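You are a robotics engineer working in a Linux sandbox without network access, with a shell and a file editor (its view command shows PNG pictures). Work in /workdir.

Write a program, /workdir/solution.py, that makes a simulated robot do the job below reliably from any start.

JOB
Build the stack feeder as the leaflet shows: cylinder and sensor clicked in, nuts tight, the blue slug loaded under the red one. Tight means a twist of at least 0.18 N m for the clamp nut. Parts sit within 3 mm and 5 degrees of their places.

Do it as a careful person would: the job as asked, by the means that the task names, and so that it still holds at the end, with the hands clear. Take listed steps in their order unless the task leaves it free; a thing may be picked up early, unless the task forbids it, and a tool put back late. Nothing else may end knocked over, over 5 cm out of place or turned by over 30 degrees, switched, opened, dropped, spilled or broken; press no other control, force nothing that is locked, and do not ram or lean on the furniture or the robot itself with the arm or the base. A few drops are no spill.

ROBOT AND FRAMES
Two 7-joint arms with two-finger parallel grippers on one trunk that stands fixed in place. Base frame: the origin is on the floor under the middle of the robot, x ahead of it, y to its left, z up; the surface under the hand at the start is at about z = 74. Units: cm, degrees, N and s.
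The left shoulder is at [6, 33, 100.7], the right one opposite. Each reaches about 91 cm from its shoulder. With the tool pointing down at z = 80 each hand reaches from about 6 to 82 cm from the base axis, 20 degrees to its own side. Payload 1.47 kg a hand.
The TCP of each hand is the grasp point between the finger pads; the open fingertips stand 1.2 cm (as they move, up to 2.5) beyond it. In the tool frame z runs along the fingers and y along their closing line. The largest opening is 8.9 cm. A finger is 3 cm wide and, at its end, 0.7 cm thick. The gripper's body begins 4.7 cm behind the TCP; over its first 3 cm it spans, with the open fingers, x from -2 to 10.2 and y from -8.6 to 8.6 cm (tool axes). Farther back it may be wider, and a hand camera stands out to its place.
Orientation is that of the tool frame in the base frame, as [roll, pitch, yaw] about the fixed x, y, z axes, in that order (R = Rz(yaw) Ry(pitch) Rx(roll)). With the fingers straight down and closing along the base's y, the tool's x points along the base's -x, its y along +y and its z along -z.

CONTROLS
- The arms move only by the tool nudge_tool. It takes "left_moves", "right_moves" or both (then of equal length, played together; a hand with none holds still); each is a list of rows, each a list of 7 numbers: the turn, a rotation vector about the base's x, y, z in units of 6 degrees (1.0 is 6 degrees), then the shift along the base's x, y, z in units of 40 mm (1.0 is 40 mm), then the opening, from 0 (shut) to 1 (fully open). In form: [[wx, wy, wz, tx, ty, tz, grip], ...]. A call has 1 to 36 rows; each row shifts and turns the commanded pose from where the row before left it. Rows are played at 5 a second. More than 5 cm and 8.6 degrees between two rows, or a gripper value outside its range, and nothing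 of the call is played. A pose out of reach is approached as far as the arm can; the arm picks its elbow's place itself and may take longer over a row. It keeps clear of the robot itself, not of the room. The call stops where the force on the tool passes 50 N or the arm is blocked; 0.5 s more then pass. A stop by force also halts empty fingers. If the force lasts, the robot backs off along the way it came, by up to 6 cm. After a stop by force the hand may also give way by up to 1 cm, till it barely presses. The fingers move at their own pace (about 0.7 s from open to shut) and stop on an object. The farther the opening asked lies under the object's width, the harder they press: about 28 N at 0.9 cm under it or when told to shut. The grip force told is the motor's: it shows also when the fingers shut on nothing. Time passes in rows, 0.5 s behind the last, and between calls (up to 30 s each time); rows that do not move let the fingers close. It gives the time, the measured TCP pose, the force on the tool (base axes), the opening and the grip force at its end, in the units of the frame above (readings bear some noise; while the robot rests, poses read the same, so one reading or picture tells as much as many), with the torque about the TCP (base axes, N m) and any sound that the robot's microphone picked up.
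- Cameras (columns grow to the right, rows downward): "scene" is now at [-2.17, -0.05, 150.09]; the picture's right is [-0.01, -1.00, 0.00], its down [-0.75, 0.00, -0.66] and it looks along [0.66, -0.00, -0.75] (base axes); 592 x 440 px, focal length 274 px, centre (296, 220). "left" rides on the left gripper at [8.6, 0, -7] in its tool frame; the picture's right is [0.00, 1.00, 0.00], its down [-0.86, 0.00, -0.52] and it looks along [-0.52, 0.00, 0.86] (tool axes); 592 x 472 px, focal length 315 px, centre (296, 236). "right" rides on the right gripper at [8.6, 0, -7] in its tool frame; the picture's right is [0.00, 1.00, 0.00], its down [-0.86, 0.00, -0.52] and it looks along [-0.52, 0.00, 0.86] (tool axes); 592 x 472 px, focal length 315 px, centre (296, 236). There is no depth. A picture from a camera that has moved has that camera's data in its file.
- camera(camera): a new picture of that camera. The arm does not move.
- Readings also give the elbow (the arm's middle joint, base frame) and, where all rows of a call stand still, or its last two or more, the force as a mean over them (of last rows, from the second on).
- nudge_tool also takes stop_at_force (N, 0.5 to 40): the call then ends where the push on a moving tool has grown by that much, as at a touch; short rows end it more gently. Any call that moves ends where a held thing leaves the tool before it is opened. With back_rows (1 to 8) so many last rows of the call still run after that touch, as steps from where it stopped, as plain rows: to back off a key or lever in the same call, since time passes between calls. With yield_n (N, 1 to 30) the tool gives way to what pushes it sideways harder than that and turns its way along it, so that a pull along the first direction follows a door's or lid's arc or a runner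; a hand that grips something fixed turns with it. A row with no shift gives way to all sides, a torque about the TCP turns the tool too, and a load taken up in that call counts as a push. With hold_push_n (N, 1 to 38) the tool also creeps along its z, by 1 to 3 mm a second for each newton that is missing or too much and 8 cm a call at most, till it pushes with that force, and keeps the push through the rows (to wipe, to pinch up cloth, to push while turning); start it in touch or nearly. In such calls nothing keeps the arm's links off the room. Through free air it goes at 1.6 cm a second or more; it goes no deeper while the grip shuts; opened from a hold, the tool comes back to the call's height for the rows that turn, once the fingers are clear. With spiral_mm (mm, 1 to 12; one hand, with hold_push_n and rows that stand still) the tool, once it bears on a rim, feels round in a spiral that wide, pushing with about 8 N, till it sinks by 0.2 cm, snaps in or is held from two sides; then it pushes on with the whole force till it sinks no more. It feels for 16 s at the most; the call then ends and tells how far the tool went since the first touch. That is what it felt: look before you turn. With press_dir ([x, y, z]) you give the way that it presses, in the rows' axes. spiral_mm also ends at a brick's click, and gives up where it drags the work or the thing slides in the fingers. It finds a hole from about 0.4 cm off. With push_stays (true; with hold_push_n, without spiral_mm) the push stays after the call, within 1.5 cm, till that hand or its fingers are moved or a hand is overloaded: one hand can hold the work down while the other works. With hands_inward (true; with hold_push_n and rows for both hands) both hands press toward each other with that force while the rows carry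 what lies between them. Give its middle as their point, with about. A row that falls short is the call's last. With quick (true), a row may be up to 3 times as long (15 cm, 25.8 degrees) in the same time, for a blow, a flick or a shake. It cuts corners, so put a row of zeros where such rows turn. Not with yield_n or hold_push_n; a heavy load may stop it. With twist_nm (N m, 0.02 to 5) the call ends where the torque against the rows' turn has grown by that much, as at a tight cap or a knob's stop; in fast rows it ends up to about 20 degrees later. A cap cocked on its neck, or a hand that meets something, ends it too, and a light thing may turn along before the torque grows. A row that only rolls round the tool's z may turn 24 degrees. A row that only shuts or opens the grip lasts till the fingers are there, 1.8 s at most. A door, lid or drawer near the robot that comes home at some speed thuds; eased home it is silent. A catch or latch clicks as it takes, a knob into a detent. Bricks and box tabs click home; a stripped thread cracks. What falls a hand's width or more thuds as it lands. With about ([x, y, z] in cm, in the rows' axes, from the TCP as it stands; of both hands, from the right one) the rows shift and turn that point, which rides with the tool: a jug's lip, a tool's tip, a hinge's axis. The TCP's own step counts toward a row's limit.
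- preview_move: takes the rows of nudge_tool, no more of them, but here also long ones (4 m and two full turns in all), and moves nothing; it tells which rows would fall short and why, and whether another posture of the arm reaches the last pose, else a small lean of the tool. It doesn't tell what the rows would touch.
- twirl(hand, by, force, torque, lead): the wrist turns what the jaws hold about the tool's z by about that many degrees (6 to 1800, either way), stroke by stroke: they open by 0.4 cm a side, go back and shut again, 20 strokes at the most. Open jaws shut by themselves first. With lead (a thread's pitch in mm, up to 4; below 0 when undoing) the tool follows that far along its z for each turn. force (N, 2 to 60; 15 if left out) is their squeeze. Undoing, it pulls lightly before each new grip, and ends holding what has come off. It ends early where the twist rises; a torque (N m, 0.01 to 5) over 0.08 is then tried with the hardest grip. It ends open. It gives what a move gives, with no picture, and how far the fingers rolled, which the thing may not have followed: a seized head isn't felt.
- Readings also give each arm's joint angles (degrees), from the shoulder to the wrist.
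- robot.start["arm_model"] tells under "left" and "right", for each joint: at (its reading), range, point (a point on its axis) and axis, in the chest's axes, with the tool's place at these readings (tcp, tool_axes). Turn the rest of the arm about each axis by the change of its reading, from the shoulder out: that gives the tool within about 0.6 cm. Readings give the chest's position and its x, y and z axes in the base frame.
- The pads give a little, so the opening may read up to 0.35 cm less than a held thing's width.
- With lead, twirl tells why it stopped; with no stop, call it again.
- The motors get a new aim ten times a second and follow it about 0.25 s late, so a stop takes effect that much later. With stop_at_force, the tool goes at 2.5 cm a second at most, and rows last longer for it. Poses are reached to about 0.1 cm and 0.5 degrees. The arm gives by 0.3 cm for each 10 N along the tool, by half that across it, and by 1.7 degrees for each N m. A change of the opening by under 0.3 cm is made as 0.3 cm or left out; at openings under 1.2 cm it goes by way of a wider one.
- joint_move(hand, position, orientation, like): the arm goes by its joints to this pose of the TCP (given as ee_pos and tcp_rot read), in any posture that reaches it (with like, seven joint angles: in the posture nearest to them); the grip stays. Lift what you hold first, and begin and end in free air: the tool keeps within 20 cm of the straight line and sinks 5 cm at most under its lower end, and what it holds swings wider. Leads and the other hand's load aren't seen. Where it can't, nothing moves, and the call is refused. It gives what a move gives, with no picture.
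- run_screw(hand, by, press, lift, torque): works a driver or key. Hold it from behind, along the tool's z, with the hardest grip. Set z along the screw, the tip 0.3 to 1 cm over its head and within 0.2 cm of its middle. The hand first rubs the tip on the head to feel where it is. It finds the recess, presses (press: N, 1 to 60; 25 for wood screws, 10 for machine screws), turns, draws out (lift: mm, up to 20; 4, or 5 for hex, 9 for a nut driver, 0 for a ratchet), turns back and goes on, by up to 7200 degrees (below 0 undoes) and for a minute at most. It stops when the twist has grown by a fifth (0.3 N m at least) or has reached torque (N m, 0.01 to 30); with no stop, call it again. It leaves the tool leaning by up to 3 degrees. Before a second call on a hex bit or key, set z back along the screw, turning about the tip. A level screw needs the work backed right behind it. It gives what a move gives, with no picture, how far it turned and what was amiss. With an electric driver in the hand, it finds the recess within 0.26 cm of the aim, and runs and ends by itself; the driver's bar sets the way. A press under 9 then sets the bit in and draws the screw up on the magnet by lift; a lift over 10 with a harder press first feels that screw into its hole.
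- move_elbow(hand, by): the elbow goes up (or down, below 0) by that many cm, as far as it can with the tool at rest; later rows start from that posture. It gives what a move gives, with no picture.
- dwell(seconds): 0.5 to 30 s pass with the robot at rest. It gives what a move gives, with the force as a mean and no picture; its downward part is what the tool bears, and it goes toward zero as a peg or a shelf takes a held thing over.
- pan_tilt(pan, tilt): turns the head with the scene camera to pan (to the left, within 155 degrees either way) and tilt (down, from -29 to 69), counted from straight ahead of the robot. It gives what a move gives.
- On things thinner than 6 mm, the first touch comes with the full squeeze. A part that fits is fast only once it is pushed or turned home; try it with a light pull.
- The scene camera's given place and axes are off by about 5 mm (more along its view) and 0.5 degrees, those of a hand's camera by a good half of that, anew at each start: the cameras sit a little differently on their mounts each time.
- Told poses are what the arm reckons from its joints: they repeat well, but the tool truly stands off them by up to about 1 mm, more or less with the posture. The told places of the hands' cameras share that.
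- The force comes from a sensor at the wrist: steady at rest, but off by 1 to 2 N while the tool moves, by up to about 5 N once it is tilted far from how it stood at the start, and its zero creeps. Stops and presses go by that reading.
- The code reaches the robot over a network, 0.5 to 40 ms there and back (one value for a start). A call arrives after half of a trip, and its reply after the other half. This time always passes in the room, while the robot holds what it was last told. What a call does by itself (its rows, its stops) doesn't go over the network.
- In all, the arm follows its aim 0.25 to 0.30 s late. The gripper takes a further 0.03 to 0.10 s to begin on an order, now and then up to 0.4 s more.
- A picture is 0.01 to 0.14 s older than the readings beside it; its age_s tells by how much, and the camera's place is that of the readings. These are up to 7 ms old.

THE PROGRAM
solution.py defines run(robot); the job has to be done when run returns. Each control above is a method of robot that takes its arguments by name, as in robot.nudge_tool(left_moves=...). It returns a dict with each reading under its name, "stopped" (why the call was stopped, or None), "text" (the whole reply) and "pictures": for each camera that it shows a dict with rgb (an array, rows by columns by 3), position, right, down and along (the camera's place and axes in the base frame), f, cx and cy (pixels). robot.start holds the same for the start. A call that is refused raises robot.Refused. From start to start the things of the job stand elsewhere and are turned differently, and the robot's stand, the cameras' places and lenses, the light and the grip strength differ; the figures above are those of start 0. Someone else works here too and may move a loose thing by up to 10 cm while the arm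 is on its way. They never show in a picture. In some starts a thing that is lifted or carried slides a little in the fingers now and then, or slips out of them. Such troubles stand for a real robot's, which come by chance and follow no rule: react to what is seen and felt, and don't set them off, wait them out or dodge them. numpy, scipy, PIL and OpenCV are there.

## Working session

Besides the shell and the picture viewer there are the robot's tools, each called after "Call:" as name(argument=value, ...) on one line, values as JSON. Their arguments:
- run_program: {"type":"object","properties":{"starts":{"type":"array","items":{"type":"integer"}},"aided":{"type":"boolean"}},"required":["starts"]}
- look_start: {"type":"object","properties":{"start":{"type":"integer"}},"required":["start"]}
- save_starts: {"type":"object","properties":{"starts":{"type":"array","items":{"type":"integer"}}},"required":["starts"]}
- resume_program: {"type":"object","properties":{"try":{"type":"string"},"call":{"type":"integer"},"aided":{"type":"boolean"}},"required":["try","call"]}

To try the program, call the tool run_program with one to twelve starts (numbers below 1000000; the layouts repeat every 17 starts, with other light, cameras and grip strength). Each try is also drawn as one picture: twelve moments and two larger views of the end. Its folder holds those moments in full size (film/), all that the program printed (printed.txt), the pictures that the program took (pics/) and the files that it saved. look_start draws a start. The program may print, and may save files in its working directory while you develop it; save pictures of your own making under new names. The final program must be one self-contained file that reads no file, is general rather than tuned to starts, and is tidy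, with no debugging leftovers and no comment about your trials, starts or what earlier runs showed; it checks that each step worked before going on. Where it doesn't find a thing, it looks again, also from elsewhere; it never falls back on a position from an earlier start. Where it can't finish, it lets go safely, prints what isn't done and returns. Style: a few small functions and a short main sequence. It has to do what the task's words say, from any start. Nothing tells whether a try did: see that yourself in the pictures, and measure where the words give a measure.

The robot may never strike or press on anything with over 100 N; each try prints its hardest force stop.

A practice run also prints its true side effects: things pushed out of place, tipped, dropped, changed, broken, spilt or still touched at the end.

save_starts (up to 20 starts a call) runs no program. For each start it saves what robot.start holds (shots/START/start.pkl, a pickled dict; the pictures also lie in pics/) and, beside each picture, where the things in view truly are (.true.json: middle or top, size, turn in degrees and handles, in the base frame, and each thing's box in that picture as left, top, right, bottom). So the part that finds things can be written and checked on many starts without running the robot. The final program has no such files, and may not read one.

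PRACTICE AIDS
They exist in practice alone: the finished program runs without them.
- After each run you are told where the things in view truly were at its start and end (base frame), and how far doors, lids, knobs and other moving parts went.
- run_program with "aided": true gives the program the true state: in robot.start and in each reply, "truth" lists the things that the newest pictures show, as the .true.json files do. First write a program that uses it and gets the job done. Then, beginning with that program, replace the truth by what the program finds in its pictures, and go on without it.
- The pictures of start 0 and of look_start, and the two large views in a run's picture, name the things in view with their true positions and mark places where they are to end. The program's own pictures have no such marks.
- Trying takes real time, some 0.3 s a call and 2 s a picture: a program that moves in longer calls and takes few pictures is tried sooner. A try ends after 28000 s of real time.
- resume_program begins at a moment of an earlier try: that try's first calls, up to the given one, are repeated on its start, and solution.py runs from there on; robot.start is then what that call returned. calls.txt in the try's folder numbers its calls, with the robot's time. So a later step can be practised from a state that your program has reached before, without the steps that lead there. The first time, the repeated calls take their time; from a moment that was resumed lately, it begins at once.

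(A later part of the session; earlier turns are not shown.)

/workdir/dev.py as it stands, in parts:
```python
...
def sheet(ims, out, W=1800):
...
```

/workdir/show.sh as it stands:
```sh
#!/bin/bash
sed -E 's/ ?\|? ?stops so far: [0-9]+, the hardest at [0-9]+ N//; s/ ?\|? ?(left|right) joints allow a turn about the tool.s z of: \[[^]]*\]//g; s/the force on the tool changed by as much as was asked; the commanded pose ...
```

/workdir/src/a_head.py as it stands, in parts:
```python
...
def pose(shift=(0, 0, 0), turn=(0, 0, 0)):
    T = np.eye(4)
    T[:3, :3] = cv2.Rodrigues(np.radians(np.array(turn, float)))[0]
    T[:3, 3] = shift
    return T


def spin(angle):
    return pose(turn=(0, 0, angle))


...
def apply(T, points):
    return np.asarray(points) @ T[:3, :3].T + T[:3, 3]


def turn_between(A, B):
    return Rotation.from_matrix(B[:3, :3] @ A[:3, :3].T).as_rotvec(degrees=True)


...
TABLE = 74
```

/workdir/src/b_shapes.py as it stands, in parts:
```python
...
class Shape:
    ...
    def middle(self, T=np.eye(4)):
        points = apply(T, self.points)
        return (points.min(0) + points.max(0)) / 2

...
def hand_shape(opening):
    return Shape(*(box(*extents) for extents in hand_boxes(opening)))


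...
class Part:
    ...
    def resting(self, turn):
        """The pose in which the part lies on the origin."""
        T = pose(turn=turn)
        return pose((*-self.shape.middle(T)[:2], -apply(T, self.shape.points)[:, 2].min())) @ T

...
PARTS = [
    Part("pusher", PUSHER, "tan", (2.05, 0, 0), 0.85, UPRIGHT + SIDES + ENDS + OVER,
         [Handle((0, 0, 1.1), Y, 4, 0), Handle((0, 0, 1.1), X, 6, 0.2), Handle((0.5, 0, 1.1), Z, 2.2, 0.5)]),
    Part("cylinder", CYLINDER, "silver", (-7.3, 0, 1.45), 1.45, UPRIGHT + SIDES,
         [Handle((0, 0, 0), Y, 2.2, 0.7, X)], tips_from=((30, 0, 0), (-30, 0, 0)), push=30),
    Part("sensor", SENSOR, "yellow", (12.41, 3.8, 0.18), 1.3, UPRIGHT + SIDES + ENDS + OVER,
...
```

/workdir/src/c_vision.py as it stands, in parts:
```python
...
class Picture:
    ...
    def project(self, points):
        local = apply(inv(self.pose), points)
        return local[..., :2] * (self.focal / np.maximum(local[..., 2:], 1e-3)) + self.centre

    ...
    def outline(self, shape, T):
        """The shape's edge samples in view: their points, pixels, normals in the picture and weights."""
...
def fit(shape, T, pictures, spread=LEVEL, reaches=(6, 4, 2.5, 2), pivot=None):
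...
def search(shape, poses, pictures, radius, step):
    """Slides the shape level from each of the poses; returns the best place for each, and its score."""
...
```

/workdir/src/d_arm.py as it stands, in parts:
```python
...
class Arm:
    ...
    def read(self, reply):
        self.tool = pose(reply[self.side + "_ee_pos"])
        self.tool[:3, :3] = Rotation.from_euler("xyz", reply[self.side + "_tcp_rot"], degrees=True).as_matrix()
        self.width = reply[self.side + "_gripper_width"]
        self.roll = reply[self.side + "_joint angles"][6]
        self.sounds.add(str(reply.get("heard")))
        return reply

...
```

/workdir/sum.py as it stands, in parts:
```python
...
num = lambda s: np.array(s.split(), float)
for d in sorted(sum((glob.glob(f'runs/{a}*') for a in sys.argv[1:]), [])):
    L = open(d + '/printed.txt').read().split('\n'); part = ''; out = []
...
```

```bash
cd /workdir; python sum.py 035 | cut -c1-200; ./show.sh 035_start62 200 | awk '/===== cylinder/{p=1} p' | head -40
```

```text
runs/035_start60 plans 12
            REFUSED [30] joint_move it found no way there; nothing moved
  cylinder  pressed [-0.04 0.06 0.36]
  cylinder  in hand [-0.03 -0.06 -0. ] [-0. 0. 0.1] 0.49 truth [ 0.08 -0.14 -0. ] tilt 5/0
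  cylinder  in hand [ 0.01 -0.03 0.02] [-0. 0.2 0.1] 0.49 truth [ 0.03 -0.14 -0.03] tilt 5/0
  cylinder  pressed [-0.01 -0.06 0.29]
  cylinder  in hand [-0.07 0.1 -0.04] [ 0. 1. -0.] 0.5 truth [ 0.07 -0.07 0.05] tilt 4/1
  cylinder  in hand [-0. -0.05 -0. ] [ 0. 0.8 -0. ] 0.58 truth [ 0.08 -0.02 0.1 ] tilt 4/1
  sensor    before grasp [-0.03 0.03 0. ] [-0. -0. 0.2] 0.01 truth [-2.09 -7.15 -0.02] tilt 90/90
  sensor   TROUBLE it has been moved [187]
  sensor    in hand [ 0.05 -0.13 0.02] [-0. 0.1 0. ] 0.6 SLID [-0.06 -0.12 0.3 ] [-0. -0. -0.] 0.77 truth [ 0.03 -0.16 -0.01] tilt 0/0
  bridge    pressed [0.03 0.05 0.01]
  red slug The stack feeder is built.
runs/035_start61 plans 11
  pusher   TROUBLE stopped in row 7 (right hand): the held thing left the tool
  pusher    sits [ 0.02 0.09 -0.37] [-2.5 -5.9 -0.3] 0.5 [0. 0.]
  pusher   recognised pusher [66.65 -3.29 78.74] [63.48 -0.46 76. ] [69. 69. 69.] 0.57 [0. 0.]
  pusher   plan pusher right False 4 pick lean [-19. -23. -0.] 71.0 place lean [60. -0. 0.] 94.0 [ 51.8 -29.1 77. ] [-69. 69. 69.]
  pusher    in hand [ 0.09 -0.01 0.07] [ 0. -0.1 -0. ] 0.4 truth [ 0.02 -0.15 1.46] tilt 90/90
  pusher    set down [ 0.02 0.01 -0.97]
  pusher   plan pusher right False 4 pick lean [60. 3. 0.] 91.0 place lean [26. 15. 0.] 264.0 [ 51.5 -11. 74. ] [ 0. 0. 120.]
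  pusher    in hand [-0.14 0.01 -0.16] [ 0. -0.3 0. ] 0.3 truth [-0.97 1.76 -0.31] tilt 0/0
  pusher    set down [-0.01 0.06 0.33]
  cylinder TROUBLE stopped in row 18 (left hand): the held thing left the tool
  cylinder  in hand [-0.07 0.03 -0.02] [ 0. 0.2 -0.1] 0.48 truth [-0.06 -0.09 -0.09] tilt 5/0
  cylinder  in hand [-0.05 0.05 0.03] [ 0. -0.1 0.1] 0.49 truth [ 0.02 -0.13 -0.05] tilt 6/0
  sensor   TROUBLE stopped in row 16 (left hand): the held thing left the tool
  sensor    pressed [0.12 0.03 0.21]
  sensor   TROUBLE it does not click in [352]
  sensor    sits [-0.16 0.09 0.16] [0.6 1.4 0.9] 0.61 [0.99 1. ]
  sensor   TROUBLE it does not click in [365]
  sensor   TROUBLE it does not click in [379]
  sensor   TROUBLE it does not click in [392]
  sensor   TROUBLE it does not click in [406]
  sensor   TROUBLE it does not click in [419]
  sensor   TROUBLE it does not click in [433]
  sensor   Not done: sensor, bridge, near nut, far nut, tube, blue slug, red slug. With the sensor: it does not click in.
runs/035_start62 plans 4
  cylinder  before grasp [-0. -0.01 -0. ] [-0. -0. 0.1] 0.01 truth [6.45 6.87 0.03] tilt 0/0
  cylinder TROUBLE it has been moved [115]
  cylinder recognised cylinder [50.32 26.89 75.82] [54.28 29.83 75.3 ] [ -34. 107. -107.] 0.13 [0.26 0.21]
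  cylinder  before grasp [-0.02 0.08 0. ] [0. 0. 0.4] 0.48 truth [-1.68 2.74 0.03] tilt 0/0
  cylinder  in hand [ 0.02 -0.1 -0.03] [-0. 0.2 0.1] 0.49 truth [-0.12 3.22 -0.04] tilt 0/0
  cylinder  in hand [-0. 0.01 0. ] [-0. 0. 0.] 0.52 truth [-0.08 3.22 0.02] tilt 0/0
  cylinder TROUBLE it does not click in [154]
  cylinder TROUBLE it does not click in [167]
  cylinder TROUBLE it does not click in [180]
  cylinder TROUBLE it does not click in [194]
  cylinder TROUBLE it does not click in [208]
  cylinder TROUBLE it does not click in [221]
  cylinder Not done: cylinder, sensor, bridge, near nut, far nut, tube, blue slug, red slug. With the cylinder: it does not click in.
runs/035_start63 plans 11
  tube      sits [ 0.01 0. -0.03] [ 0.2 -0. -3.3] 0.85 [0.45 0.39]
  red slug TROUBLE it is nowhere to be seen [429]
  red slug recognised red slug [64.5 -7.1 87.9] [65.96 -7.13 76.01] [-67. 71. 67.] 0.46 [0.07 0.04]
  red slug recognised red slug [64.5 -7.1 87.9] [ 69.55 -13.09 76.01] [-89. 54. 89.] 0.4 [0. 0.01]
  red slug recognised red slug [64.5 -7.1 87.9] [66.39 -7.82 78.33] [-98. 44. 102.] 0.5 [0. 0.03]
  red slug  outlet 0.2 0.079
  red slug  pushed [ 0.09 0.03 -0.05]
  red slug  pushed [ 0.08 0.03 -0.05]
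  red slug  pushed [ 0.08 0.02 -0.06]
  red slug The stack feeder is built.
runs/035_start64 plans 12
  red slug  outlet 0.2 0.089
  red slug  pushed [ 0.08 0.08 -0.06]
  red slug  pushed [ 0.05 -0.02 -0.08]
  red slug  pushed [ 0.05 -0.04 -0.08]
  red slug  pushed [ 0.05 -0.04 -0.08]
  red slug The stack feeder is built.
runs/035_start65 plans 11
  sensor    pressed [0.05 0.01 0.21]
  bridge    pressed [ 0.08 -0.02 -0.05]
  red slug TROUBLE it is nowhere to be seen [421]
  red slug recognised red slug [ 64.53 -12.02 87.9 ] [ 61.2 -11.64 76.01] [-63. 73. 63.] 0.41 [0. 0.29]
  red slug recognised red slug [ 64.53 -12.02 87.9 ] [ 68.77 -18.03 76.01] [-68. 70. 68.] 0.47 [0. 0.]
  red slug recognised red slug [ 64.53 -12.02 87.9 ] [60.94 -9.05 77.32] [ 72. 54. -70.] 0.5 [0.01 0.14]
  red slug The stack feeder is built.
runs/035_start66 plans 16
  pusher   TROUBLE stopped in row 9 (left hand): the held thing left the tool
  pusher    in hand [ 0.17 -0.16 0.18] [-0. -0.2 0. ] 0.43 SLID [ 0.08 -0.13 0.54] [ 0. 0. -0.] 0.86 truth [ 0.18 -0.04 -0.07] tilt 0/0
  pusher    pressed [-0.07 -0.18 0.03]
  pusher    sits [-0.06 -0.2 0.02] [-0.2 -0. -0.3] 0.81 [0.91 0.94]
  cylinder TROUBLE stopped in row 7 (left hand): the held thing left the tool
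  cylinder  in hand [-0. -0.04 -0.01] [-0. -0.3 -0.1] 0.52 truth [-0.04 -0.14 -0.1 ] tilt 3/0
  cylinder  in hand [0.02 0.06 0.01] [-0. -0.1 -0. ] 0.5 truth [ 0.07 -0.01 -0.1 ] tilt 3/0
  sensor   TROUBLE stopped in row 13 (left hand): the held thing left the tool
  sensor   recognised sensor [40.32 16.01 79.76] [39.72 14.63 75.01] [-82. 60. 82.] 0.1 [0. 0.]
  sensor   recognised sensor [40.32 16.01 79.76] [40.44 8.73 74.04] [-0. -0. 4.] 0.32 [0. 0.49]
  sensor   recognised sensor [40.32 16.01 79.76] [35.51 9.4 74.91] [-72. -67. -66.] 0.32 [0. 0.]
  sensor   TROUBLE stopped in row 17 (left hand): the held thing left the tool
  sensor   recognised sensor [41.94 14.32 78.91] [37.83 10.51 75.01] [-10. 90. 10.] 0.45 [0.48 0.31]
  sensor    in hand [ 0. -0.07 0. ] [-0. -0.1 -0. ] 0.56 SLID [-0.03 -0.09 -0.11] [-0. -3.7 0. ] 0.79 truth [ 0.21 -0.11 0.03] tilt 4/4
  bridge   TROUBLE stopped in row 5 (right hand): the held thing left the tool
  bridge   recognised bridge [ 59.23 -15.53 82.15] [ 59.43 -18.6 74. ] [ 0. -0. -95.] 0.4 [0.84 0.65]
  bridge    pressed [ 0.06 -0. -0.04]
  blue slu  outlet 0.34 0.121
  blue slu  outlet 0.34 0.105
  red slug The stack feeder is built.
runs/035_start67 plans 13
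  cylinder  in hand [-0.04 -0.1 0.03] [ 0. 0.2 -0. ] 0.44 truth [-0.21 0.02 -0.15] tilt 8/0
  cylinder  in hand [0.01 0. 0.06] [ 0. -0. 0.] 0.43 truth [-0.19 0. -0.05] tilt 8/0
  sensor    pressed [0.08 0.05 0.24]
  far nut  plan far nut right False 2.6 pick lean [0. 0. 0.] 167.0 place lean [-0. 0. 0.] 206.0 [52.2 -2. 74. ] [ 0. 0. 120.]
  tube      in hand [-0. -0. 0.02] [ 0. 0.1 -0. ] 0.72 SLID [ 0.03 -0.01 -0. ] [ 0. -0. 0.] 0.81 truth [-0.12 -0.05 0.01] tilt 0/0
  red slug The stack feeder is built.
===== cylinder [70]
recognised cylinder [58.51 18.7  74.  ] [59.15 19.17 75.3 ] [  35. -107. -107.] 0.71 [0.64 0.41]
plan cylinder left False 2.2 pick lean [-18. -13.  -0.] 230.0 place lean [ 19. -32.   0.] 129.0 [50.3 26.9 75.8] [ 18.  31. 117.]
  before grasp [-0.03  0.06 -0.  ] [-0.  -0.   0.1] 0.68 truth [-0.05 -0.07  0.  ] tilt 90/90
  gripped 2.17 [0.04 0.06 0.04] [0.2 0.  0.1]
  in hand [-0.02 -0.04 -0.01] [ 0.  -0.2  0.1] 0.59 truth [ 0.01 -0.01 -0.  ] tilt 29/30
    [94 t=187.6 nudge_tool {'stop_at_force': 2.5}] | stopped in row 13 (left hand): TOUCH
  set down [0.02 0.02 0.04]
recognised cylinder [50.32 26.89 75.82] [49.74 26.45 75.3 ] [ -0.   0. 119.] 0.66 [0.85 0.68]
plan cylinder left True 2.2 pick lean [-0. -0. -0.] 128.0 place lean [-0. -0. -0.] 293.0 [64.6  7.5 76.6] [ -0.  -0. -90.]
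  before grasp [-0.   -0.01 -0.  ] [-0.  -0.   0.1] 0.01 truth [6.45 6.87 0.03] tilt 0/0
TROUBLE it has been moved [115]
recognised cylinder [50.32 26.89 75.82] [54.28 29.83 75.3 ] [ -34.  107. -107.] 0.13 [0.26 0.21]
recognised cylinder [50.32 26.89 75.82] [56.3  33.27 75.3 ] [ -0.  -0. -60.] 0.66 [0.71 0.81]
plan cylinder left True 2.2 pick lean [-0. -0. -0.] 119.0 place lean [-0. -0. -0.] 113.0 [64.6  7.5 76.6] [ -0.  -0. -90.]
  before grasp [-0.02  0.08  0.  ] [0.  0.  0.4] 0.48 truth [-1.68  2.74  0.03] tilt 0/0
  gripped 2.17 [-0.06 -0.01  0.01] [0.2 0.  0.1]
  in hand [ 0.02 -0.1  -0.03] [-0.   0.2  0.1] 0.49 truth [-0.12  3.22 -0.04] tilt 0/0
  base [-0.01 -0.02  0.05] [ 0.   -0.   -0.17] 0.84 miss [-0.17 -0.01 -2.67] [ 0.1 -0.2 -0.4]
  in hand [-0.    0.01  0.  ] [-0.  0.  0.] 0.52 truth [-0.08  3.22  0.02] tilt 0/0
  base [-0.02 -0.02  0.05] [ 0.   -0.   -0.15] 0.83 miss [ 0.04 -0.   -2.01] [ 0.1 -0.2  0.2]
    [143 t=280.6 nudge_tool {'stop_at_force': 4}] | stopped in row 20 (left hand): TOUCH
  lowered [-0.   -0.03  0.15]
    [146 t=294.6 nudge_tool {'hold_push_n': 30, 'spiral_mm': 2}] | the left tool went since the first touch: [-0.06, 0.07, -0.24] | stopped in row 8 (left hand): it sank and bears again, or is held fr
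  pressed [-0.01  0.08 -0.1 ]
    [152 t=306.3 nudge_tool {'stop_at_force': 4}] | stopped in row 17 (left hand): TOUCH
TROUBLE it does not click in [154]
  sits [ 0.06  0.04 -0.01] [-0.3 -0.4 -0.1] 0.7 [0.71 0.72]
    [165 t=337.1 nudge_tool {'stop_at_force': 4}] | stopped in row 16 (left hand): TOUCH
TROUBLE it does not click in [167]
  sits [0.06 0.03 0.  ] [-0.6 -0.4 -0.2] 0.7 [0.71 0.73]
    [178 t=367.9 nudge_tool {'stop_at_force': 4}] | stopped in row 17 (left hand): TOUCH
TROUBLE it does not click in [180]
  sits [0.04 0.03 0.03] [-0.3 -0.5 -0.1] 0.69 [0.71 0.73]
    [192 t=399.6 nudge_tool {'stop_at_force': 4}] | stopped in row 16 (left hand): TOUCH
TROUBLE it does not click in [194]
  sits [0.03 0.01 0.05] [-0.2 -0.3 -0. ] 0.69 [0.71 0.71]
    [206 t=431.8 nudge_tool {'stop_at_force': 4}] | stopped in row 17 (left hand): TOUCH
TROUBLE it does not click in [208]
  sits [0.05 0.01 0.01] [-0.6 -0.6 -0.3] 0.72 [0.73 0.72]
```

```bash
cd /workdir && ./show.sh 035_start61 200 | awk '/===== sensor/{p=1} p' | head -70; ls runs/035_start61/*r.jpg runs/035_start62/*r.jpg
```

```text
===== sensor [267]
recognised sensor [66.19 22.61 74.  ] [65.02 22.23 74.84] [48. 95. 95.] 0.91 [1. 1.]
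plan sensor left False 2 pick lean [-0. -0. -0.] 225.0 place lean [-0.  0. -0.] 100.0 [55.2 26.7 74.8] [90.  0.  0.]
  before grasp [-0.    0.01  0.  ] [-0.   0.  -0.3] 0.83 truth [-0.03 -0.1  -0.02] tilt 90/90
  gripped 2.03 [-0.04 -0.02  0.07] [ 0.3 -0.3  0.4]
    [285 t=620.8 nudge_tool ] | stopped in row 16 (left hand): the held thing left the tool
TROUBLE stopped in row 16 (left hand): the held thing left the tool [287]
recognised sensor [56.21 26.41 79.42] [57.2  25.97 74.84] [87. 26. 26.] 0.9 [1. 1.]
plan sensor left False 2 pick lean [25. 16.  0.] 134.0 place lean [-60.   0.  -0.] 124.0 [54.  -2.2 74. ] [0. 0. 0.]
  before grasp [-0.04 -0.04  0.  ] [ 0.  -0.   0.6] 0.84 truth [ 0.04 -0.08 -0.03] tilt 90/90
  gripped 1.99 [ 0.05  0.11 -0.12] [ 0.1  0.3 -0.2]
  in hand [-0.09  0.01 -0.13] [-0.  -0.2  0. ] 0.69 truth [ 0.03 -0.19  0.04] tilt 0/1
    [311 t=673.8 nudge_tool {'stop_at_force': 2.5}] | stopped in row 15 (left hand): TOUCH
  set down [ 0.02 -0.01 -0.08]
recognised sensor [54.02 -2.25 73.96] [54.03 -2.51 74.04] [ -0.   0. 177.] 0.8 [1.  0.6]
plan sensor right True 2 pick lean [-0. -0. -0.] 305.0 place lean [0. 0. 0.] 193.0 [ 73.3 -17.1  75.4] [  0.   0. -90.]
  before grasp [ 0.   -0.04  0.  ] [-0.   0.   0.7] 0.88 truth [-0.03  0.03 -0.02] tilt 0/0
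  gripped 1.99 [ 0.02 -0.   -0.1 ] [ 0.1 -0.2  0.1]
  in hand [ 0.12 -0.08  0.12] [-0. -0. -0.] 0.86 truth [-0.14 -0.11 -0.08] tilt 0/0
  base [-0.02 -0.04 -0.04] [-0.   -0.    0.04] 0.85 miss [-0.17 -0.18 -2.35] [-0.1  0.1 -0.3]
  in hand [-0.01 -0.   -0.01] [-0.   0.1 -0. ] 0.86 truth [-0.08 -0.02 -0.08] tilt 0/0
  base [-0.03 -0.05 -0.01] [-0. -0. -0.] 0.87 miss [-0.01  0.   -1.73] [-0.1  0.2  0.1]
    [341 t=728.2 nudge_tool {'stop_at_force': 4}] | stopped in row 10 (right hand): TOUCH
  lowered [ 0.1  -0.02  0.88]
    [344 t=747.8 nudge_tool {'hold_push_n': 25, 'spiral_mm': 2}] | the right tool went since the first touch: [0.0, 0.0, 0.0]
  pressed [0.12 0.03 0.21]
    [350 t=756.9 nudge_tool {'stop_at_force': 4}] | stopped in row 7 (right hand): TOUCH
TROUBLE it does not click in [352]
  sits [-0.16  0.09  0.16] [0.6 1.4 0.9] 0.61 [0.99 1.  ]
    [363 t=786.0 nudge_tool {'stop_at_force': 4}] | stopped in row 7 (right hand): TOUCH
TROUBLE it does not click in [365]
  sits [-0.12  0.04  0.02] [0.  1.5 0.6] 0.66 [0.98 0.99]
    [377 t=816.1 nudge_tool {'stop_at_force': 4}] | stopped in row 8 (right hand): TOUCH
TROUBLE it does not click in [379]
  sits [-0.02  0.02  0.02] [-0.2  0.2 -0.7] 0.64 [1. 1.]
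    [390 t=846.1 nudge_tool {'stop_at_force': 4}] | stopped in row 7 (right hand): TOUCH
TROUBLE it does not click in [392]
  sits [-0.08  0.08  0.07] [0.5 0.9 1.2] 0.62 [1. 1.]
    [404 t=876.2 nudge_tool {'stop_at_force': 4}] | stopped in row 8 (right hand): TOUCH
TROUBLE it does not click in [406]
  sits [0.04 0.01 0.04] [-0.6 -0.4  0.8] 0.7 [1.   0.98]
    [417 t=906.1 nudge_tool {'stop_at_force': 4}] | stopped in row 7 (right hand): TOUCH
TROUBLE it does not click in [419]
  sits [0.01 0.07 0.03] [ 0.3 -0.1  0.5] 0.67 [1. 1.]
    [431 t=936.3 nudge_tool {'stop_at_force': 4}] | stopped in row 7 (right hand): TOUCH
TROUBLE it does not click in [433]
Not done: sensor, bridge, near nut, far nut, tube, blue slug, red slug. With the sensor: it does not click in.
                                                                                                                                                                                                        
runs/035_start61/dbg_040r.jpg
runs/035_start61/dbg_071r.jpg
runs/035_start61/dbg_097r.jpg
runs/035_start61/dbg_126r.jpg
runs/035_start61/dbg_164r.jpg
runs/035_start61/dbg_191r.jpg
runs/035_start61/dbg_211r.jpg
runs/035_start61/dbg_238r.jpg
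runs/035_start61/dbg_277r.jpg
runs/035_start61/dbg_297r.jpg
runs/035_start61/dbg_326r.jpg
runs/035_start62/dbg_040r.jpg
runs/035_start62/dbg_080r.jpg
runs/035_start62/dbg_108r.jpg
runs/035_start62/dbg_126r.jpg
```

```bash
cd /workdir && ./show.sh 035_start63 200 | awk '/===== red/{p=1} p' | head -40; ls runs/035_start62/pics | sed -n 1,60p | tr '\n' ' '
```

```text
===== red slug [426]
TROUBLE it is nowhere to be seen [429]
recognised red slug [64.5 -7.1 87.9] [65.96 -7.13 76.01] [-67.  71.  67.] 0.46 [0.07 0.04]
recognised red slug [64.5 -7.1 87.9] [ 69.55 -13.09  76.01] [-89.  54.  89.] 0.4 [0.   0.01]
recognised red slug [64.5 -7.1 87.9] [66.39 -7.82 78.33] [-98.  44. 102.] 0.5 [0.   0.03]
recognised red slug [78.11 -7.93 74.  ] [77.47 -8.1  74.  ] [   0.    0. -157.] 0.85 [1. 1.]
plan red slug right True 4 pick lean [  0. -15.   0.] 199.0 place lean [  6. -14.   0.] 181.0 [64.5 -7.1 87.9] [  -0.    0. -135.]
  before grasp [0.1  0.01 0.  ] [0.  0.  0.1] 0.89 truth [-0.06  0.2  -0.05] tilt 0/0
  gripped 3.92 [ 0.02  0.01 -0.01] [-0.1 -0.  -0.4]
  in hand [-0.    0.08 -0.04] [-0.  -0.2 -0. ] 0.82 truth [-0.12  0.21 -0.06] tilt 0/0
  base [ 0.02 -0.15 -0.01] [ 0.    0.   -0.01] 0.85 miss [-0.1  -0.05 -2.03] [ 0.1 -0.3 -0.3]
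  in hand [ 0.02 -0.    0.  ] [-0.  -0.1 -0. ] 0.82 truth [-0.11  0.15 -0.04] tilt 1/0
  base [ 0.01 -0.15 -0.01] [-0.    0.   -0.01] 0.85 miss [-0.01  0.01 -1.3 ] [0.2 0.1 0.2]
  lowered [-0.01 -0.03 -0.03]
  in tube [ 0.12 -0.09 -0.49] 0.94 [0.81 0.41 0.46]
  outlet 0.2 0.079 [0.27 0.26 0.25 0.25 0.23 0.19 0.15 0.13 0.12 0.12 0.11 0.1  0.1  0.09]
  pushed [ 0.09  0.03 -0.05]
  pushed [ 0.08  0.03 -0.05]
    [497 t=1243.2 nudge_tool {'stop_at_force': 4}] | stopped in row 1 (right hand): TOUCH
  pushed [ 0.08  0.02 -0.06]
  outlet 0.02 0.072 [0.25 0.25 0.24 0.23 0.2  0.15 0.14 0.13 0.12 0.11 0.11 0.1  0.1  0.09]
The stack feeder is built.
                                                                                                                                                                                                        
000_left.json 000_left.png 000_right.json 000_right.png 000_scene.json 000_scene.png 005_scene.json 005_scene.png 009_left.json 009_left.png 013_left.json 013_left.png 016_left.json 016_left.png 020_left.json 020_left.png 027_right.json 027_right.png 031_right.json 031_right.png 035_right.json 035_right.png 038_right.json 038_right.png 041_scene.json 041_scene.png 042_scene.json 042_scene.png 046_left.json 046_left.png 051_left.json 051_left.png 056_left.json 056_left.png 066_left.json 066_left.png 069_left.json 069_left.png 082_right.json 082_right.png 088_right.json 088_right.png 092_scene.json 092_scene.png 095_left.json 095_left.png 100_left.json 100_left.png 104_left.json 104_left.png 114_left.json 114_left.png 124_scene.json 124_scene.png 127_left.json 127_left.png 132_left.json 132_left.png 138_left.json 138_left.png 
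```

View /workdir/runs/035_start62/dbg_126r.jpg

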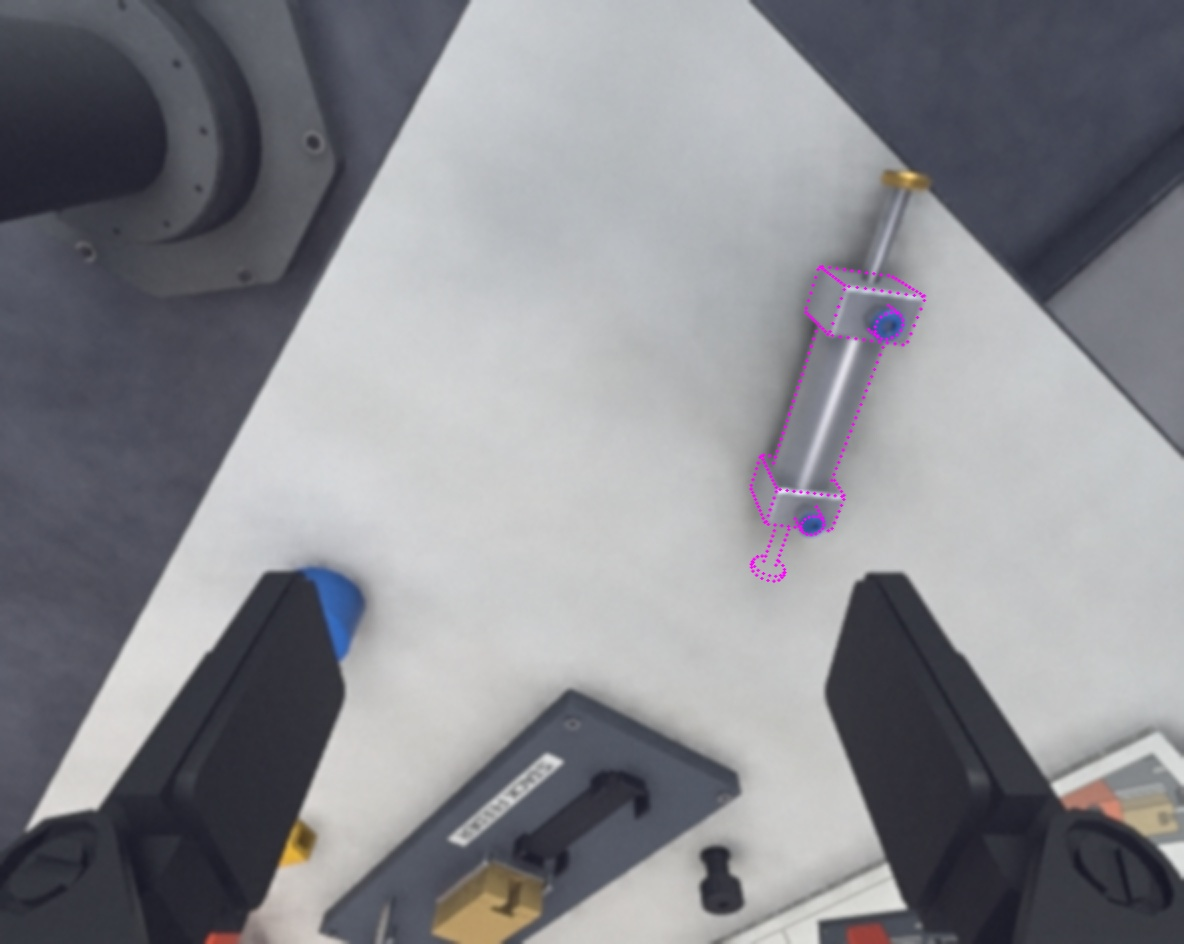

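View /workdir/runs/035_start61/dbg_326r.jpg

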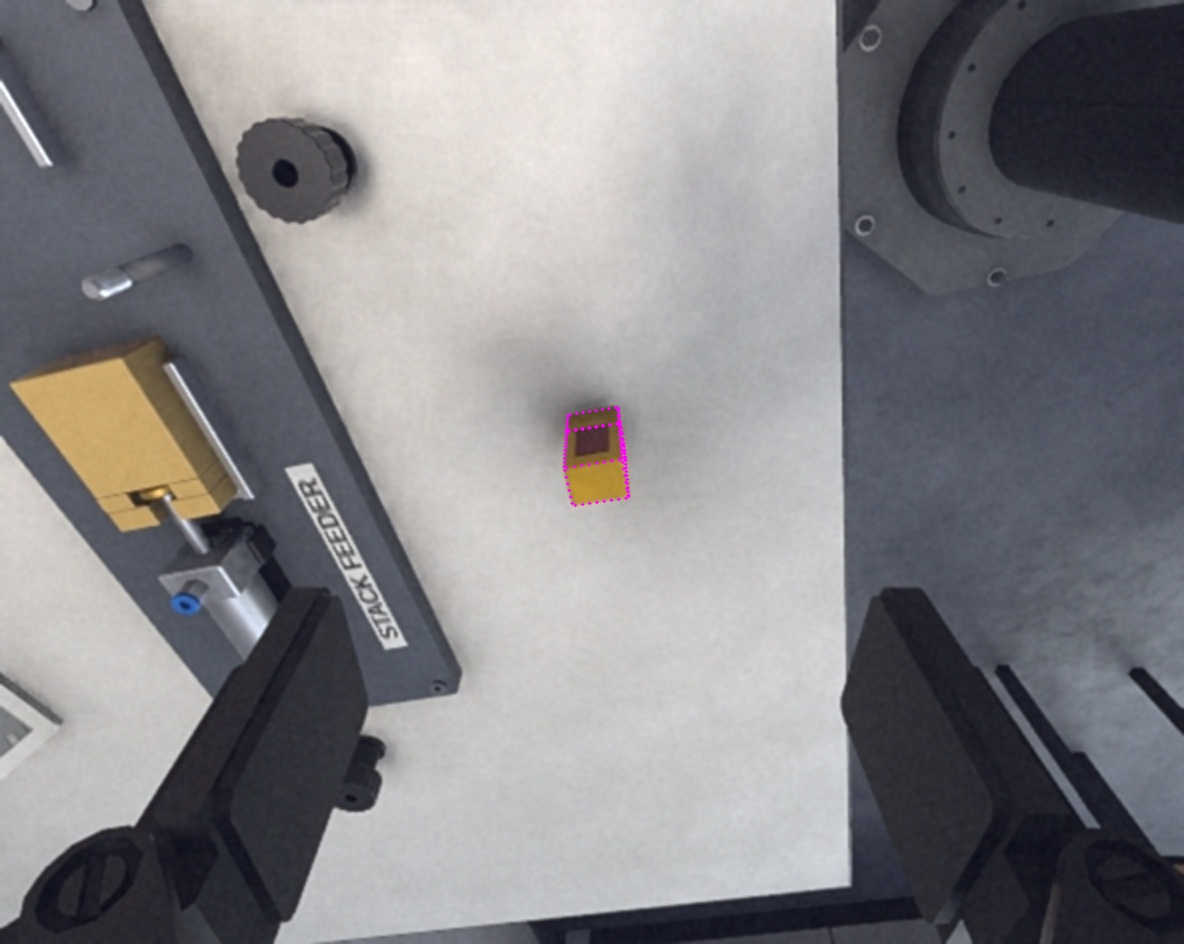

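```bash
cd /workdir && cat dev.py | head -30; cat runs/035_start62/pics/127_left.json; ls runs/035_start62/pics | tail -n +60 | head -20 | tr '\n' ' '; echo; ls runs/035_start61/pics | awk -F_ '$1>300 && $1<350' | tr '\n' ' '; cat t_rec.py | head -30
```

```text
import glob, pickle, time, json, sys
import numpy as np
np.set_printoptions(precision=2, suppress=True, linewidth=200)
for _f in sorted(glob.glob('/workdir/src/*.py')): exec(compile(open(_f).read(), _f, 'exec'))
debug = lambda *a: None
def sets():
    for f in sorted(glob.glob('/workdir/runs/00[567]_*/data.pkl')):
        d, th, c = pickle.load(open(f, 'rb')); yield f.split('/')[-2], d, th, c
def sheet(ims, out, W=1800):
    rows = []; row = []
    for im in ims:
        if sum(i.shape[1] for i in row) + im.shape[1] > W and row: rows.append(row); row = []
        row.append(im)
    rows.append(row); S = np.zeros((sum(max(i.shape[0] for i in r) for r in rows), W, 3), 'u1'); y = 0
    for r in rows:
        x = 0
        for i in r: S[y:y + i.shape[0], x:x + i.shape[1]] = i[:, :W - x]; x += i.shape[1]
        y += max(i.shape[0] for i in r)
    cv2.imwrite(out, S[..., ::-1])
{"position": [41.05, 19.95, 95.89], "right": [-0.6065, 0.7951, -0.0066], "down": [0.6792, 0.5224, 0.5155], "along": [0.4133, 0.3081, -0.8568], "f": 314.9, "cx": 296.0, "cy": 236.0, "age_s": 0.029}138_left.png 143_scene.json 143_scene.png 146_left.json 146_left.png 152_left.json 152_left.png 158_left.json 158_left.png 167_left.json 167_left.png 170_left.json 170_left.png 187_left.json 187_left.png 191_left.json 191_left.png 202_left.json 202_left.png 206_left.json 
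304_left.json 304_left.png 307_scene.json 307_scene.png 310_left.json 310_left.png 314_left.json 314_left.png 317_left.json 317_left.png 328_scene.json 328_scene.png 331_left.json 331_left.png 335_left.json 335_left.png 339_left.json 339_left.png 348_left.json 348_left.png from dev import *
cal = pickle.load(open('cal.pkl', 'rb'))
def resting(shape, turn):
    R = pose(turn=turn); P = apply(R, shape.points); mid = (P.min(0) + P.max(0)) / 2
    return pose((-mid[0], -mid[1], -P[:, 2].min())) @ R
FLAT, SIDES, ENDS, FLIP = [(0, 0, 0)], [(90, 0, 0), (-90, 0, 0)], [(0, 90, 0), (0, -90, 0)], [(180, 0, 0)]
K = {'feed pusher': (PUSHER, FLAT + SIDES + ENDS + FLIP), 'feed cylinder': (CYLINDER, FLAT + SIDES), 'light sensor': (SENSOR, FLAT + SIDES + ENDS + FLIP),
     'tube bridge': (BRIDGE, FLAT + SIDES[:1] + ENDS[:1] + FLIP), 'clamp nut': (NUT, FLAT + ENDS[:1] + FLIP), 'stack tube': (TUBE, FLAT + ENDS[:1]), 'test slug': (SLUG, FLAT + ENDS[:1])}
rng = np.random.default_rng(0); ims = []
want = sys.argv[1]
for name, d, th, c in sets():
    if name.startswith('005'): continue
    for k in d:
        if not (k.endswith('_45') and want in k): continue
        t = d[k]['thing']; shape, turns = K[t['name']]; t0 = time.time(); ps = []
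        for kk in (k, k[:-2] + '315'):
            p = Picture(d[kk], cal[name, d[kk]['side']][0]); p.screens = [(hand_shape(8.9), d[kk]['tool'])]; ps.append(p)
        at = np.r_[np.array(t['centre'][:2]) + rng.uniform(-1.2, 1.2, 2), TABLE]
        poses = [pose(at) @ spin(a) @ resting(shape, r) for r in turns for a in range(0, 360, 8)]
        starts = []
        for sc, T in search(shape, poses, ps, 2, .2):
            if len(starts) < 16 and all(norm(turn_between(T, o)) > 25 for o in starts): starts.append(T)
        t1 = time.time()
        fits = sorted([(fit(shape, T, ps), i) for i, T in enumerate(starts)], key=lambda f: -f[0].score)
        true = pose((*t['centre'][:2], TABLE)) @ spin(t['yaw']) @ resting(shape, (t['tilt'], 0, 0))
        f = fits[0][0]
        print(name, k, (f.pose[:3, 3] - true[:3, 3]), turn_between(true, f.pose).round(1), f'sup {f.support:.2f}', [(i, round(g.score), round(norm(turn_between(true, g.pose)))) for g, i in fits[:5]], f'{t1-t0:.1f} {time.time()-t1:.1f}')
        for p in ps:
            im = cv2.resize(np.clip(p.image * 170, 0, 255).astype('u1'), None, fx=2, fy=2, interpolation=cv2.INTER_CUBIC); uv = p.outline(shape, f.pose)[1]
            for u in uv: cv2.circle(im, tuple(((u * 2 + .5) * 16).astype(int)), 10, (255, 0, 255), -1, cv2.LINE_AA, 4)
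```

```bash
cd /workdir && for r in 035_start62 035_start61 030_start55; do grep -c camera runs/$r/calls.txt; ls runs/$r/pics/*.png | grep -v '/000_' | wc -l; done; grep camera runs/035_start62/calls.txt | head -32 | awk '{printf "%s ", $1}'; echo;  ls runs/035_start62/pics/*.png | xargs -n1 basename | head -36 | tr '\n' ' '; grep -h calibrated runs/035_start6[12]/printed.txt
```

```text
43
43
83
83
96
96
4 7 10 13 16 21 24 27 30 32 33 36 40 44 52 55 65 70 73 76 80 83 92 101 104 108 113 118 121 126 131 139 
000_left.png 000_right.png 000_scene.png 005_scene.png 009_left.png 013_left.png 016_left.png 020_left.png 027_right.png 031_right.png 035_right.png 038_right.png 041_scene.png 042_scene.png 046_left.png 051_left.png 056_left.png 066_left.png 069_left.png 082_right.png 088_right.png 092_scene.png 095_left.png 100_left.png 104_left.png 114_left.png 124_scene.png 127_left.png 132_left.png 138_left.png 143_scene.png 146_left.png 152_left.png 158_left.png 167_left.png 170_left.png calibrated left [ 0.08  0.36 -0.02] [-0.15 -0.19 -0.19] [69.55 -4.64 75.2 ] 0.89
calibrated right [-0.22 -0.03  0.27] [-0.15 -0.09  0.02] [69.52 -4.78 75.2 ] 0.87
calibrated left [0.07 0.34 0.25] [-0.12  0.14  0.18] [64.52  0.18 75.2 ] 0.82
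calibrated right [-0.14  0.35  0.07] [ 0.22 -0.24 -0.18] [64.57  0.19 75.2 ] 0.87xargs: basename: terminated by signal 13
```

```bash
cd /workdir && cat > ds.py <<'E'
from dev import *
import re, os
num = lambda s: np.array(s.split(), float)
MOUNT = pose((8.6, 0, -7)); MOUNT[:3, :3] = Rotation.from_matrix(np.c_[(0, 1, 0), (-0.857, 0, -0.515), (-0.515, 0, 0.857)]).as_matrix()
BY = {p.name: p for p in PARTS}
def run_info(d):
    L = open(d + '/printed.txt').read().split('\n')
    fix = {}
    for l in L:
        if m := re.match(r'calibrated (\w+) \[(.*?)\] \[(.*?)\] \[(.*?)\]', l): fix[m[1]] = pose(num(m[2]), num(m[3])); plate = pose(num(m[4])) @ spin(-90)
    calls = [int(l.split()[0]) for l in open(d + '/calls.txt') if 'camera' in l]
    pics = [f for f in sorted(glob.glob(d + '/pics/*.png')) if '/000_' not in f]
    return L, fix, calls, pics, plate
def load(f, fix, width=8.9):
    side = f.split('_')[-1][:-4]
    p = Picture(dict(json.load(open(f[:-3] + 'json')), rgb=cv2.imread(f)[..., ::-1]), fix.get(side, np.eye(4)))
    if side != 'scene': p.screens = [(hand_shape(width), p.told @ inv(MOUNT))]
    return p
def recognitions(*patterns):
    for d in sorted(sum((glob.glob(f'runs/{a}*') for a in patterns), [])):
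        L, fix, calls, pics, plate = run_info(d)
        ids = sorted(int(re.search(r'dbg_(\d+)r', f)[1]) for f in glob.glob(d + '/dbg_*r.jpg'))
        recs, last = [], None
        for l in L:
            if m := re.match(r'recognised ([a-z ]+) \[(.*?)\] \[(.*?)\] \[(.*?)\] ([\d.]+)', l):
                if last == (m[1], m[2]) and prev.startswith('recognised'): recs.pop()
                recs.append((m[1], num(m[2]), pose(num(m[3]), num(m[4])), float(m[5]))); last = (m[1], m[2])
            if not l.startswith('    '): prev = l
        if len(recs) != len(ids): print('mismatch', d, len(recs), len(ids)); continue
        for i, (name, spot, T, sup) in zip(ids, recs):
            k = calls.index(i)
            yield d[5:], i, BY[name], spot, T, sup, (lambda k=k, pics=pics, fix=fix: [load(f, fix) for f in pics[k - 1:k + 1]])
def draw(p, shape, T, size=110, z=3):
    im = np.clip(p.image * 200, 0, 255).astype('u1')
    c = np.clip(p.project(apply(T, shape.middle())), 0, 600).astype(int)
    im = np.pad(im, ((size, 2 * size + 200), (size, 2 * size), (0, 0)))[c[1] + size // 2:c[1] + size // 2 + size, c[0] + size // 2:c[0] + size // 2 + size]
    im = cv2.resize(im, None, fx=z, fy=z, interpolation=cv2.INTER_CUBIC)
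    for u in p.outline(shape, T)[1] - c + size // 2: cv2.circle(im, tuple(((u * z + (z - 1) / 2) * 16).astype(int)), 12, (255, 0, 255), -1, cv2.LINE_AA, 4)
    return im
E
cat > t_flip.py <<'E'
from ds import *
for run, i, part, spot, T, sup, get in recognitions('035_start61', '035_start62'):
    if (run[-2:], i) not in (('62', 126), ('61', 326), ('61', 71), ('61', 97), ('61', 126)): continue
    ps = get()
    print(run, i, part.name, spot, T[:3, 3], turn_between(np.eye(4), T).round(), sup)
    lies = [spin(yaw) @ part.resting(turn) for turn in part.lies for yaw in range(0, 360, 8)]
    for radius, step in ((3, .2), (7, .25)):
        starts = []
        for sc, P in search(part.shape, [pose((*spot[:2], TABLE)) @ P for P in lies], ps, radius, step):
            if len(starts) < 16 and all(norm(turn_between(P, o)) > 25 for o, _ in starts): starts.append((P, sc))
        fits = sorted([(fit(part.shape, P, ps), k, sc) for k, (P, sc) in enumerate(starts)], key=lambda f: -f[0].score)
        for f, k, sc in fits[:5]: print('   ', radius, k, round(sc), round(f.score), round(f.support, 2), f.pose[:3, 3], turn_between(np.eye(4), f.pose).round())
E
python t_flip.py
```

```text
035_start61 71 pusher [66.65 -3.29 78.74] [60.01 -0.12 76.2 ] [169. -60.   0.] 0.64
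    3 7 48 25 0.57 [63.47 -0.46 76.  ] [69. 69. 69.]
    3 3 53 24 0.56 [65.67 -0.46 76.  ] [ 69. -69. -69.]
    3 2 54 23 0.55 [65.67 -0.46 76.  ] [-69. -69.  69.]
    3 9 46 19 0.55 [63.48 -0.34 76.  ] [-69.  69. -69.]
    3 8 48 13 0.52 [63.46 -0.64 77.  ] [127.  -0. 127.]
    7 1 62 44 0.64 [60.01 -0.12 76.2 ] [-170.   60.   -0.]
    7 3 58 37 0.62 [59.52  0.27 76.2 ] [ -59. -170.   -0.]
    7 8 50 33 0.57 [60.   -0.13 74.  ] [ -0.   0. 141.]
    7 15 39 27 0.55 [60.02 -0.13 74.  ] [  0.  -0. -39.]
    7 5 54 23 0.56 [65.67  0.37 76.  ] [ 69. -69. -69.]
035_start61 97 pusher [ 51.77 -29.09  76.03] [ 51.65 -26.91  77.  ] [ 67.  70. -67.] 0.89
    3 0 130 108 0.89 [ 51.65 -26.91  77.  ] [ 67.  70. -67.]
    3 2 77 82 0.79 [ 51.74 -29.1   77.  ] [-71.  68.  71.]
    3 1 81 82 0.84 [ 51.74 -29.1   77.  ] [-67. -70. -67.]
    3 3 76 80 0.84 [ 51.65 -26.91  77.  ] [ 71. -68.  71.]
    3 9 17 -4 0.43 [ 49.72 -28.99  77.  ] [-126.   -2. -126.]
    7 0 130 108 0.89 [ 51.65 -26.91  77.  ] [ 67.  70. -67.]
    7 2 77 82 0.79 [ 51.74 -29.1   77.  ] [-71.  68.  71.]
    7 1 81 82 0.84 [ 51.74 -29.1   77.  ] [-67. -70. -67.]
    7 3 76 80 0.84 [ 51.65 -26.91  77.  ] [ 71. -68.  71.]
    7 9 15 -4 0.43 [ 49.73 -28.99  77.  ] [-126.   -2. -126.]
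035_start61 126 pusher [ 51.49 -10.94  74.33] [50.58 -9.22 74.  ] [  0.   0. 120.] 0.93
    3 0 146 123 0.92 [50.58 -9.22 74.  ] [ -0.   0. 120.]
    3 1 116 99 0.9 [50.58 -9.22 76.2 ] [ -91. -156.    0.]
    3 2 105 99 0.9 [50.58 -9.22 76.2 ] [156. -91.  -0.]
    3 3 83 82 0.77 [50.58 -9.22 74.  ] [ -0.  -0. -60.]
    3 4 39 12 0.51 [51.16 -8.22 76.2 ] [  47. -174.    0.]
    7 0 150 123 0.93 [50.58 -9.22 74.  ] [ -0.   0. 120.]
    7 1 119 99 0.9 [50.58 -9.22 76.2 ] [ -91. -156.    0.]
    7 2 108 99 0.9 [50.58 -9.22 76.2 ] [156. -91.  -0.]
    7 3 84 81 0.76 [50.58 -9.22 74.  ] [ -0.   0. -60.]
    7 5 34 7 0.48 [50.96 -7.86 76.2 ] [  46. -174.   -0.]
035_start61 326 sensor [54.02 -2.25 73.96] [54.03 -2.51 74.04] [  0.   0. 177.] 0.8
    3 0 94 58 0.8 [54.03 -2.51 74.04] [ -0.   0. 177.]
    3 1 91 57 0.77 [54.03 -2.52 74.04] [-0. -0. -3.]
    3 2 77 36 0.63 [54.03 -2.5  78.  ] [180.  -4.   0.]
    3 3 73 33 0.62 [54.03 -2.49 78.  ] [  4. 180.  -0.]
    3 5 62 28 0.62 [53.81 -2.63 74.04] [-0. -0. 88.]
    7 0 97 58 0.79 [54.03 -2.51 74.04] [ -0.   0. 177.]
    7 1 92 57 0.77 [54.03 -2.52 74.04] [-0. -0. -3.]
    7 3 75 36 0.64 [54.03 -2.5  78.  ] [180.  -4.   0.]
    7 2 76 33 0.62 [54.03 -2.5  78.  ] [  4. 180.  -0.]
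    7 5 60 27 0.62 [53.81 -2.64 74.04] [-0. -0. 87.]
035_start62 126 cylinder [50.32 26.89 75.82] [56.3  33.27 75.3 ] [  0.   0. -60.] 0.66
    3 0 -49 -108 0.13 [54.23 29.89 75.3 ] [ -33.  108. -108.]
    3 3 -62 -111 0.1 [51.82 29.13 75.3 ] [86. 31. 31.]
    3 6 -67 -113 0.12 [51.95 28.63 75.3 ] [-90.  -9.   9.]
    3 12 -80 -116 0.11 [52.45 28.57 75.3 ] [77. 55. 55.]
    3 4 -64 -116 0.1 [52.24 28.4  75.3 ] [-86. -30.  30.]
    7 0 92 73 0.66 [56.3  33.27 75.3 ] [ -0.  -0. -60.]
    7 1 90 58 0.63 [56.3  33.28 75.3 ] [-81.  47. -47.]
    7 2 78 47 0.59 [56.3  33.28 75.3 ] [ 81. -47. -47.]
    7 5 30 -8 0.43 [57.09 31.92 75.3 ] [52. 91. 91.]
    7 3 51 -28 0.37 [55.92 32.95 75.3 ] [-57. -85.  85.]
```

```bash
cd /workdir && cat > t_flip.py <<'E'
from ds import *
ims = []
for run, i, part, spot, T, sup, get in recognitions('035_start61'):
    if (run[-2:], i) in (('61', 326),):
        ps = get()
        for V in (T, T @ spin(180)):
            f = fit(part.shape, V, ps)
            ims += [draw(p, part.shape, f.pose, 70, 6) for p in ps]
            print([(round(g.score, 1), round(g.support, 2)) for g in (fit(part.shape, f.pose, [p], reaches=(2,)) for p in ps)])
    if (run[-2:], i) in (('61', 71),):
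        ps = get()
        ims += [draw(p, part.shape, T, 140, 3) for p in ps]
sheet(ims, 'v/a.png', 1700)
E
python t_flip.py
```

```text
[(np.float64(30.1), np.float64(0.78)), (np.float64(31.7), np.float64(0.84))]
[(np.float64(24.3), np.float64(0.76)), (np.float64(35.3), np.float64(0.82))]
```

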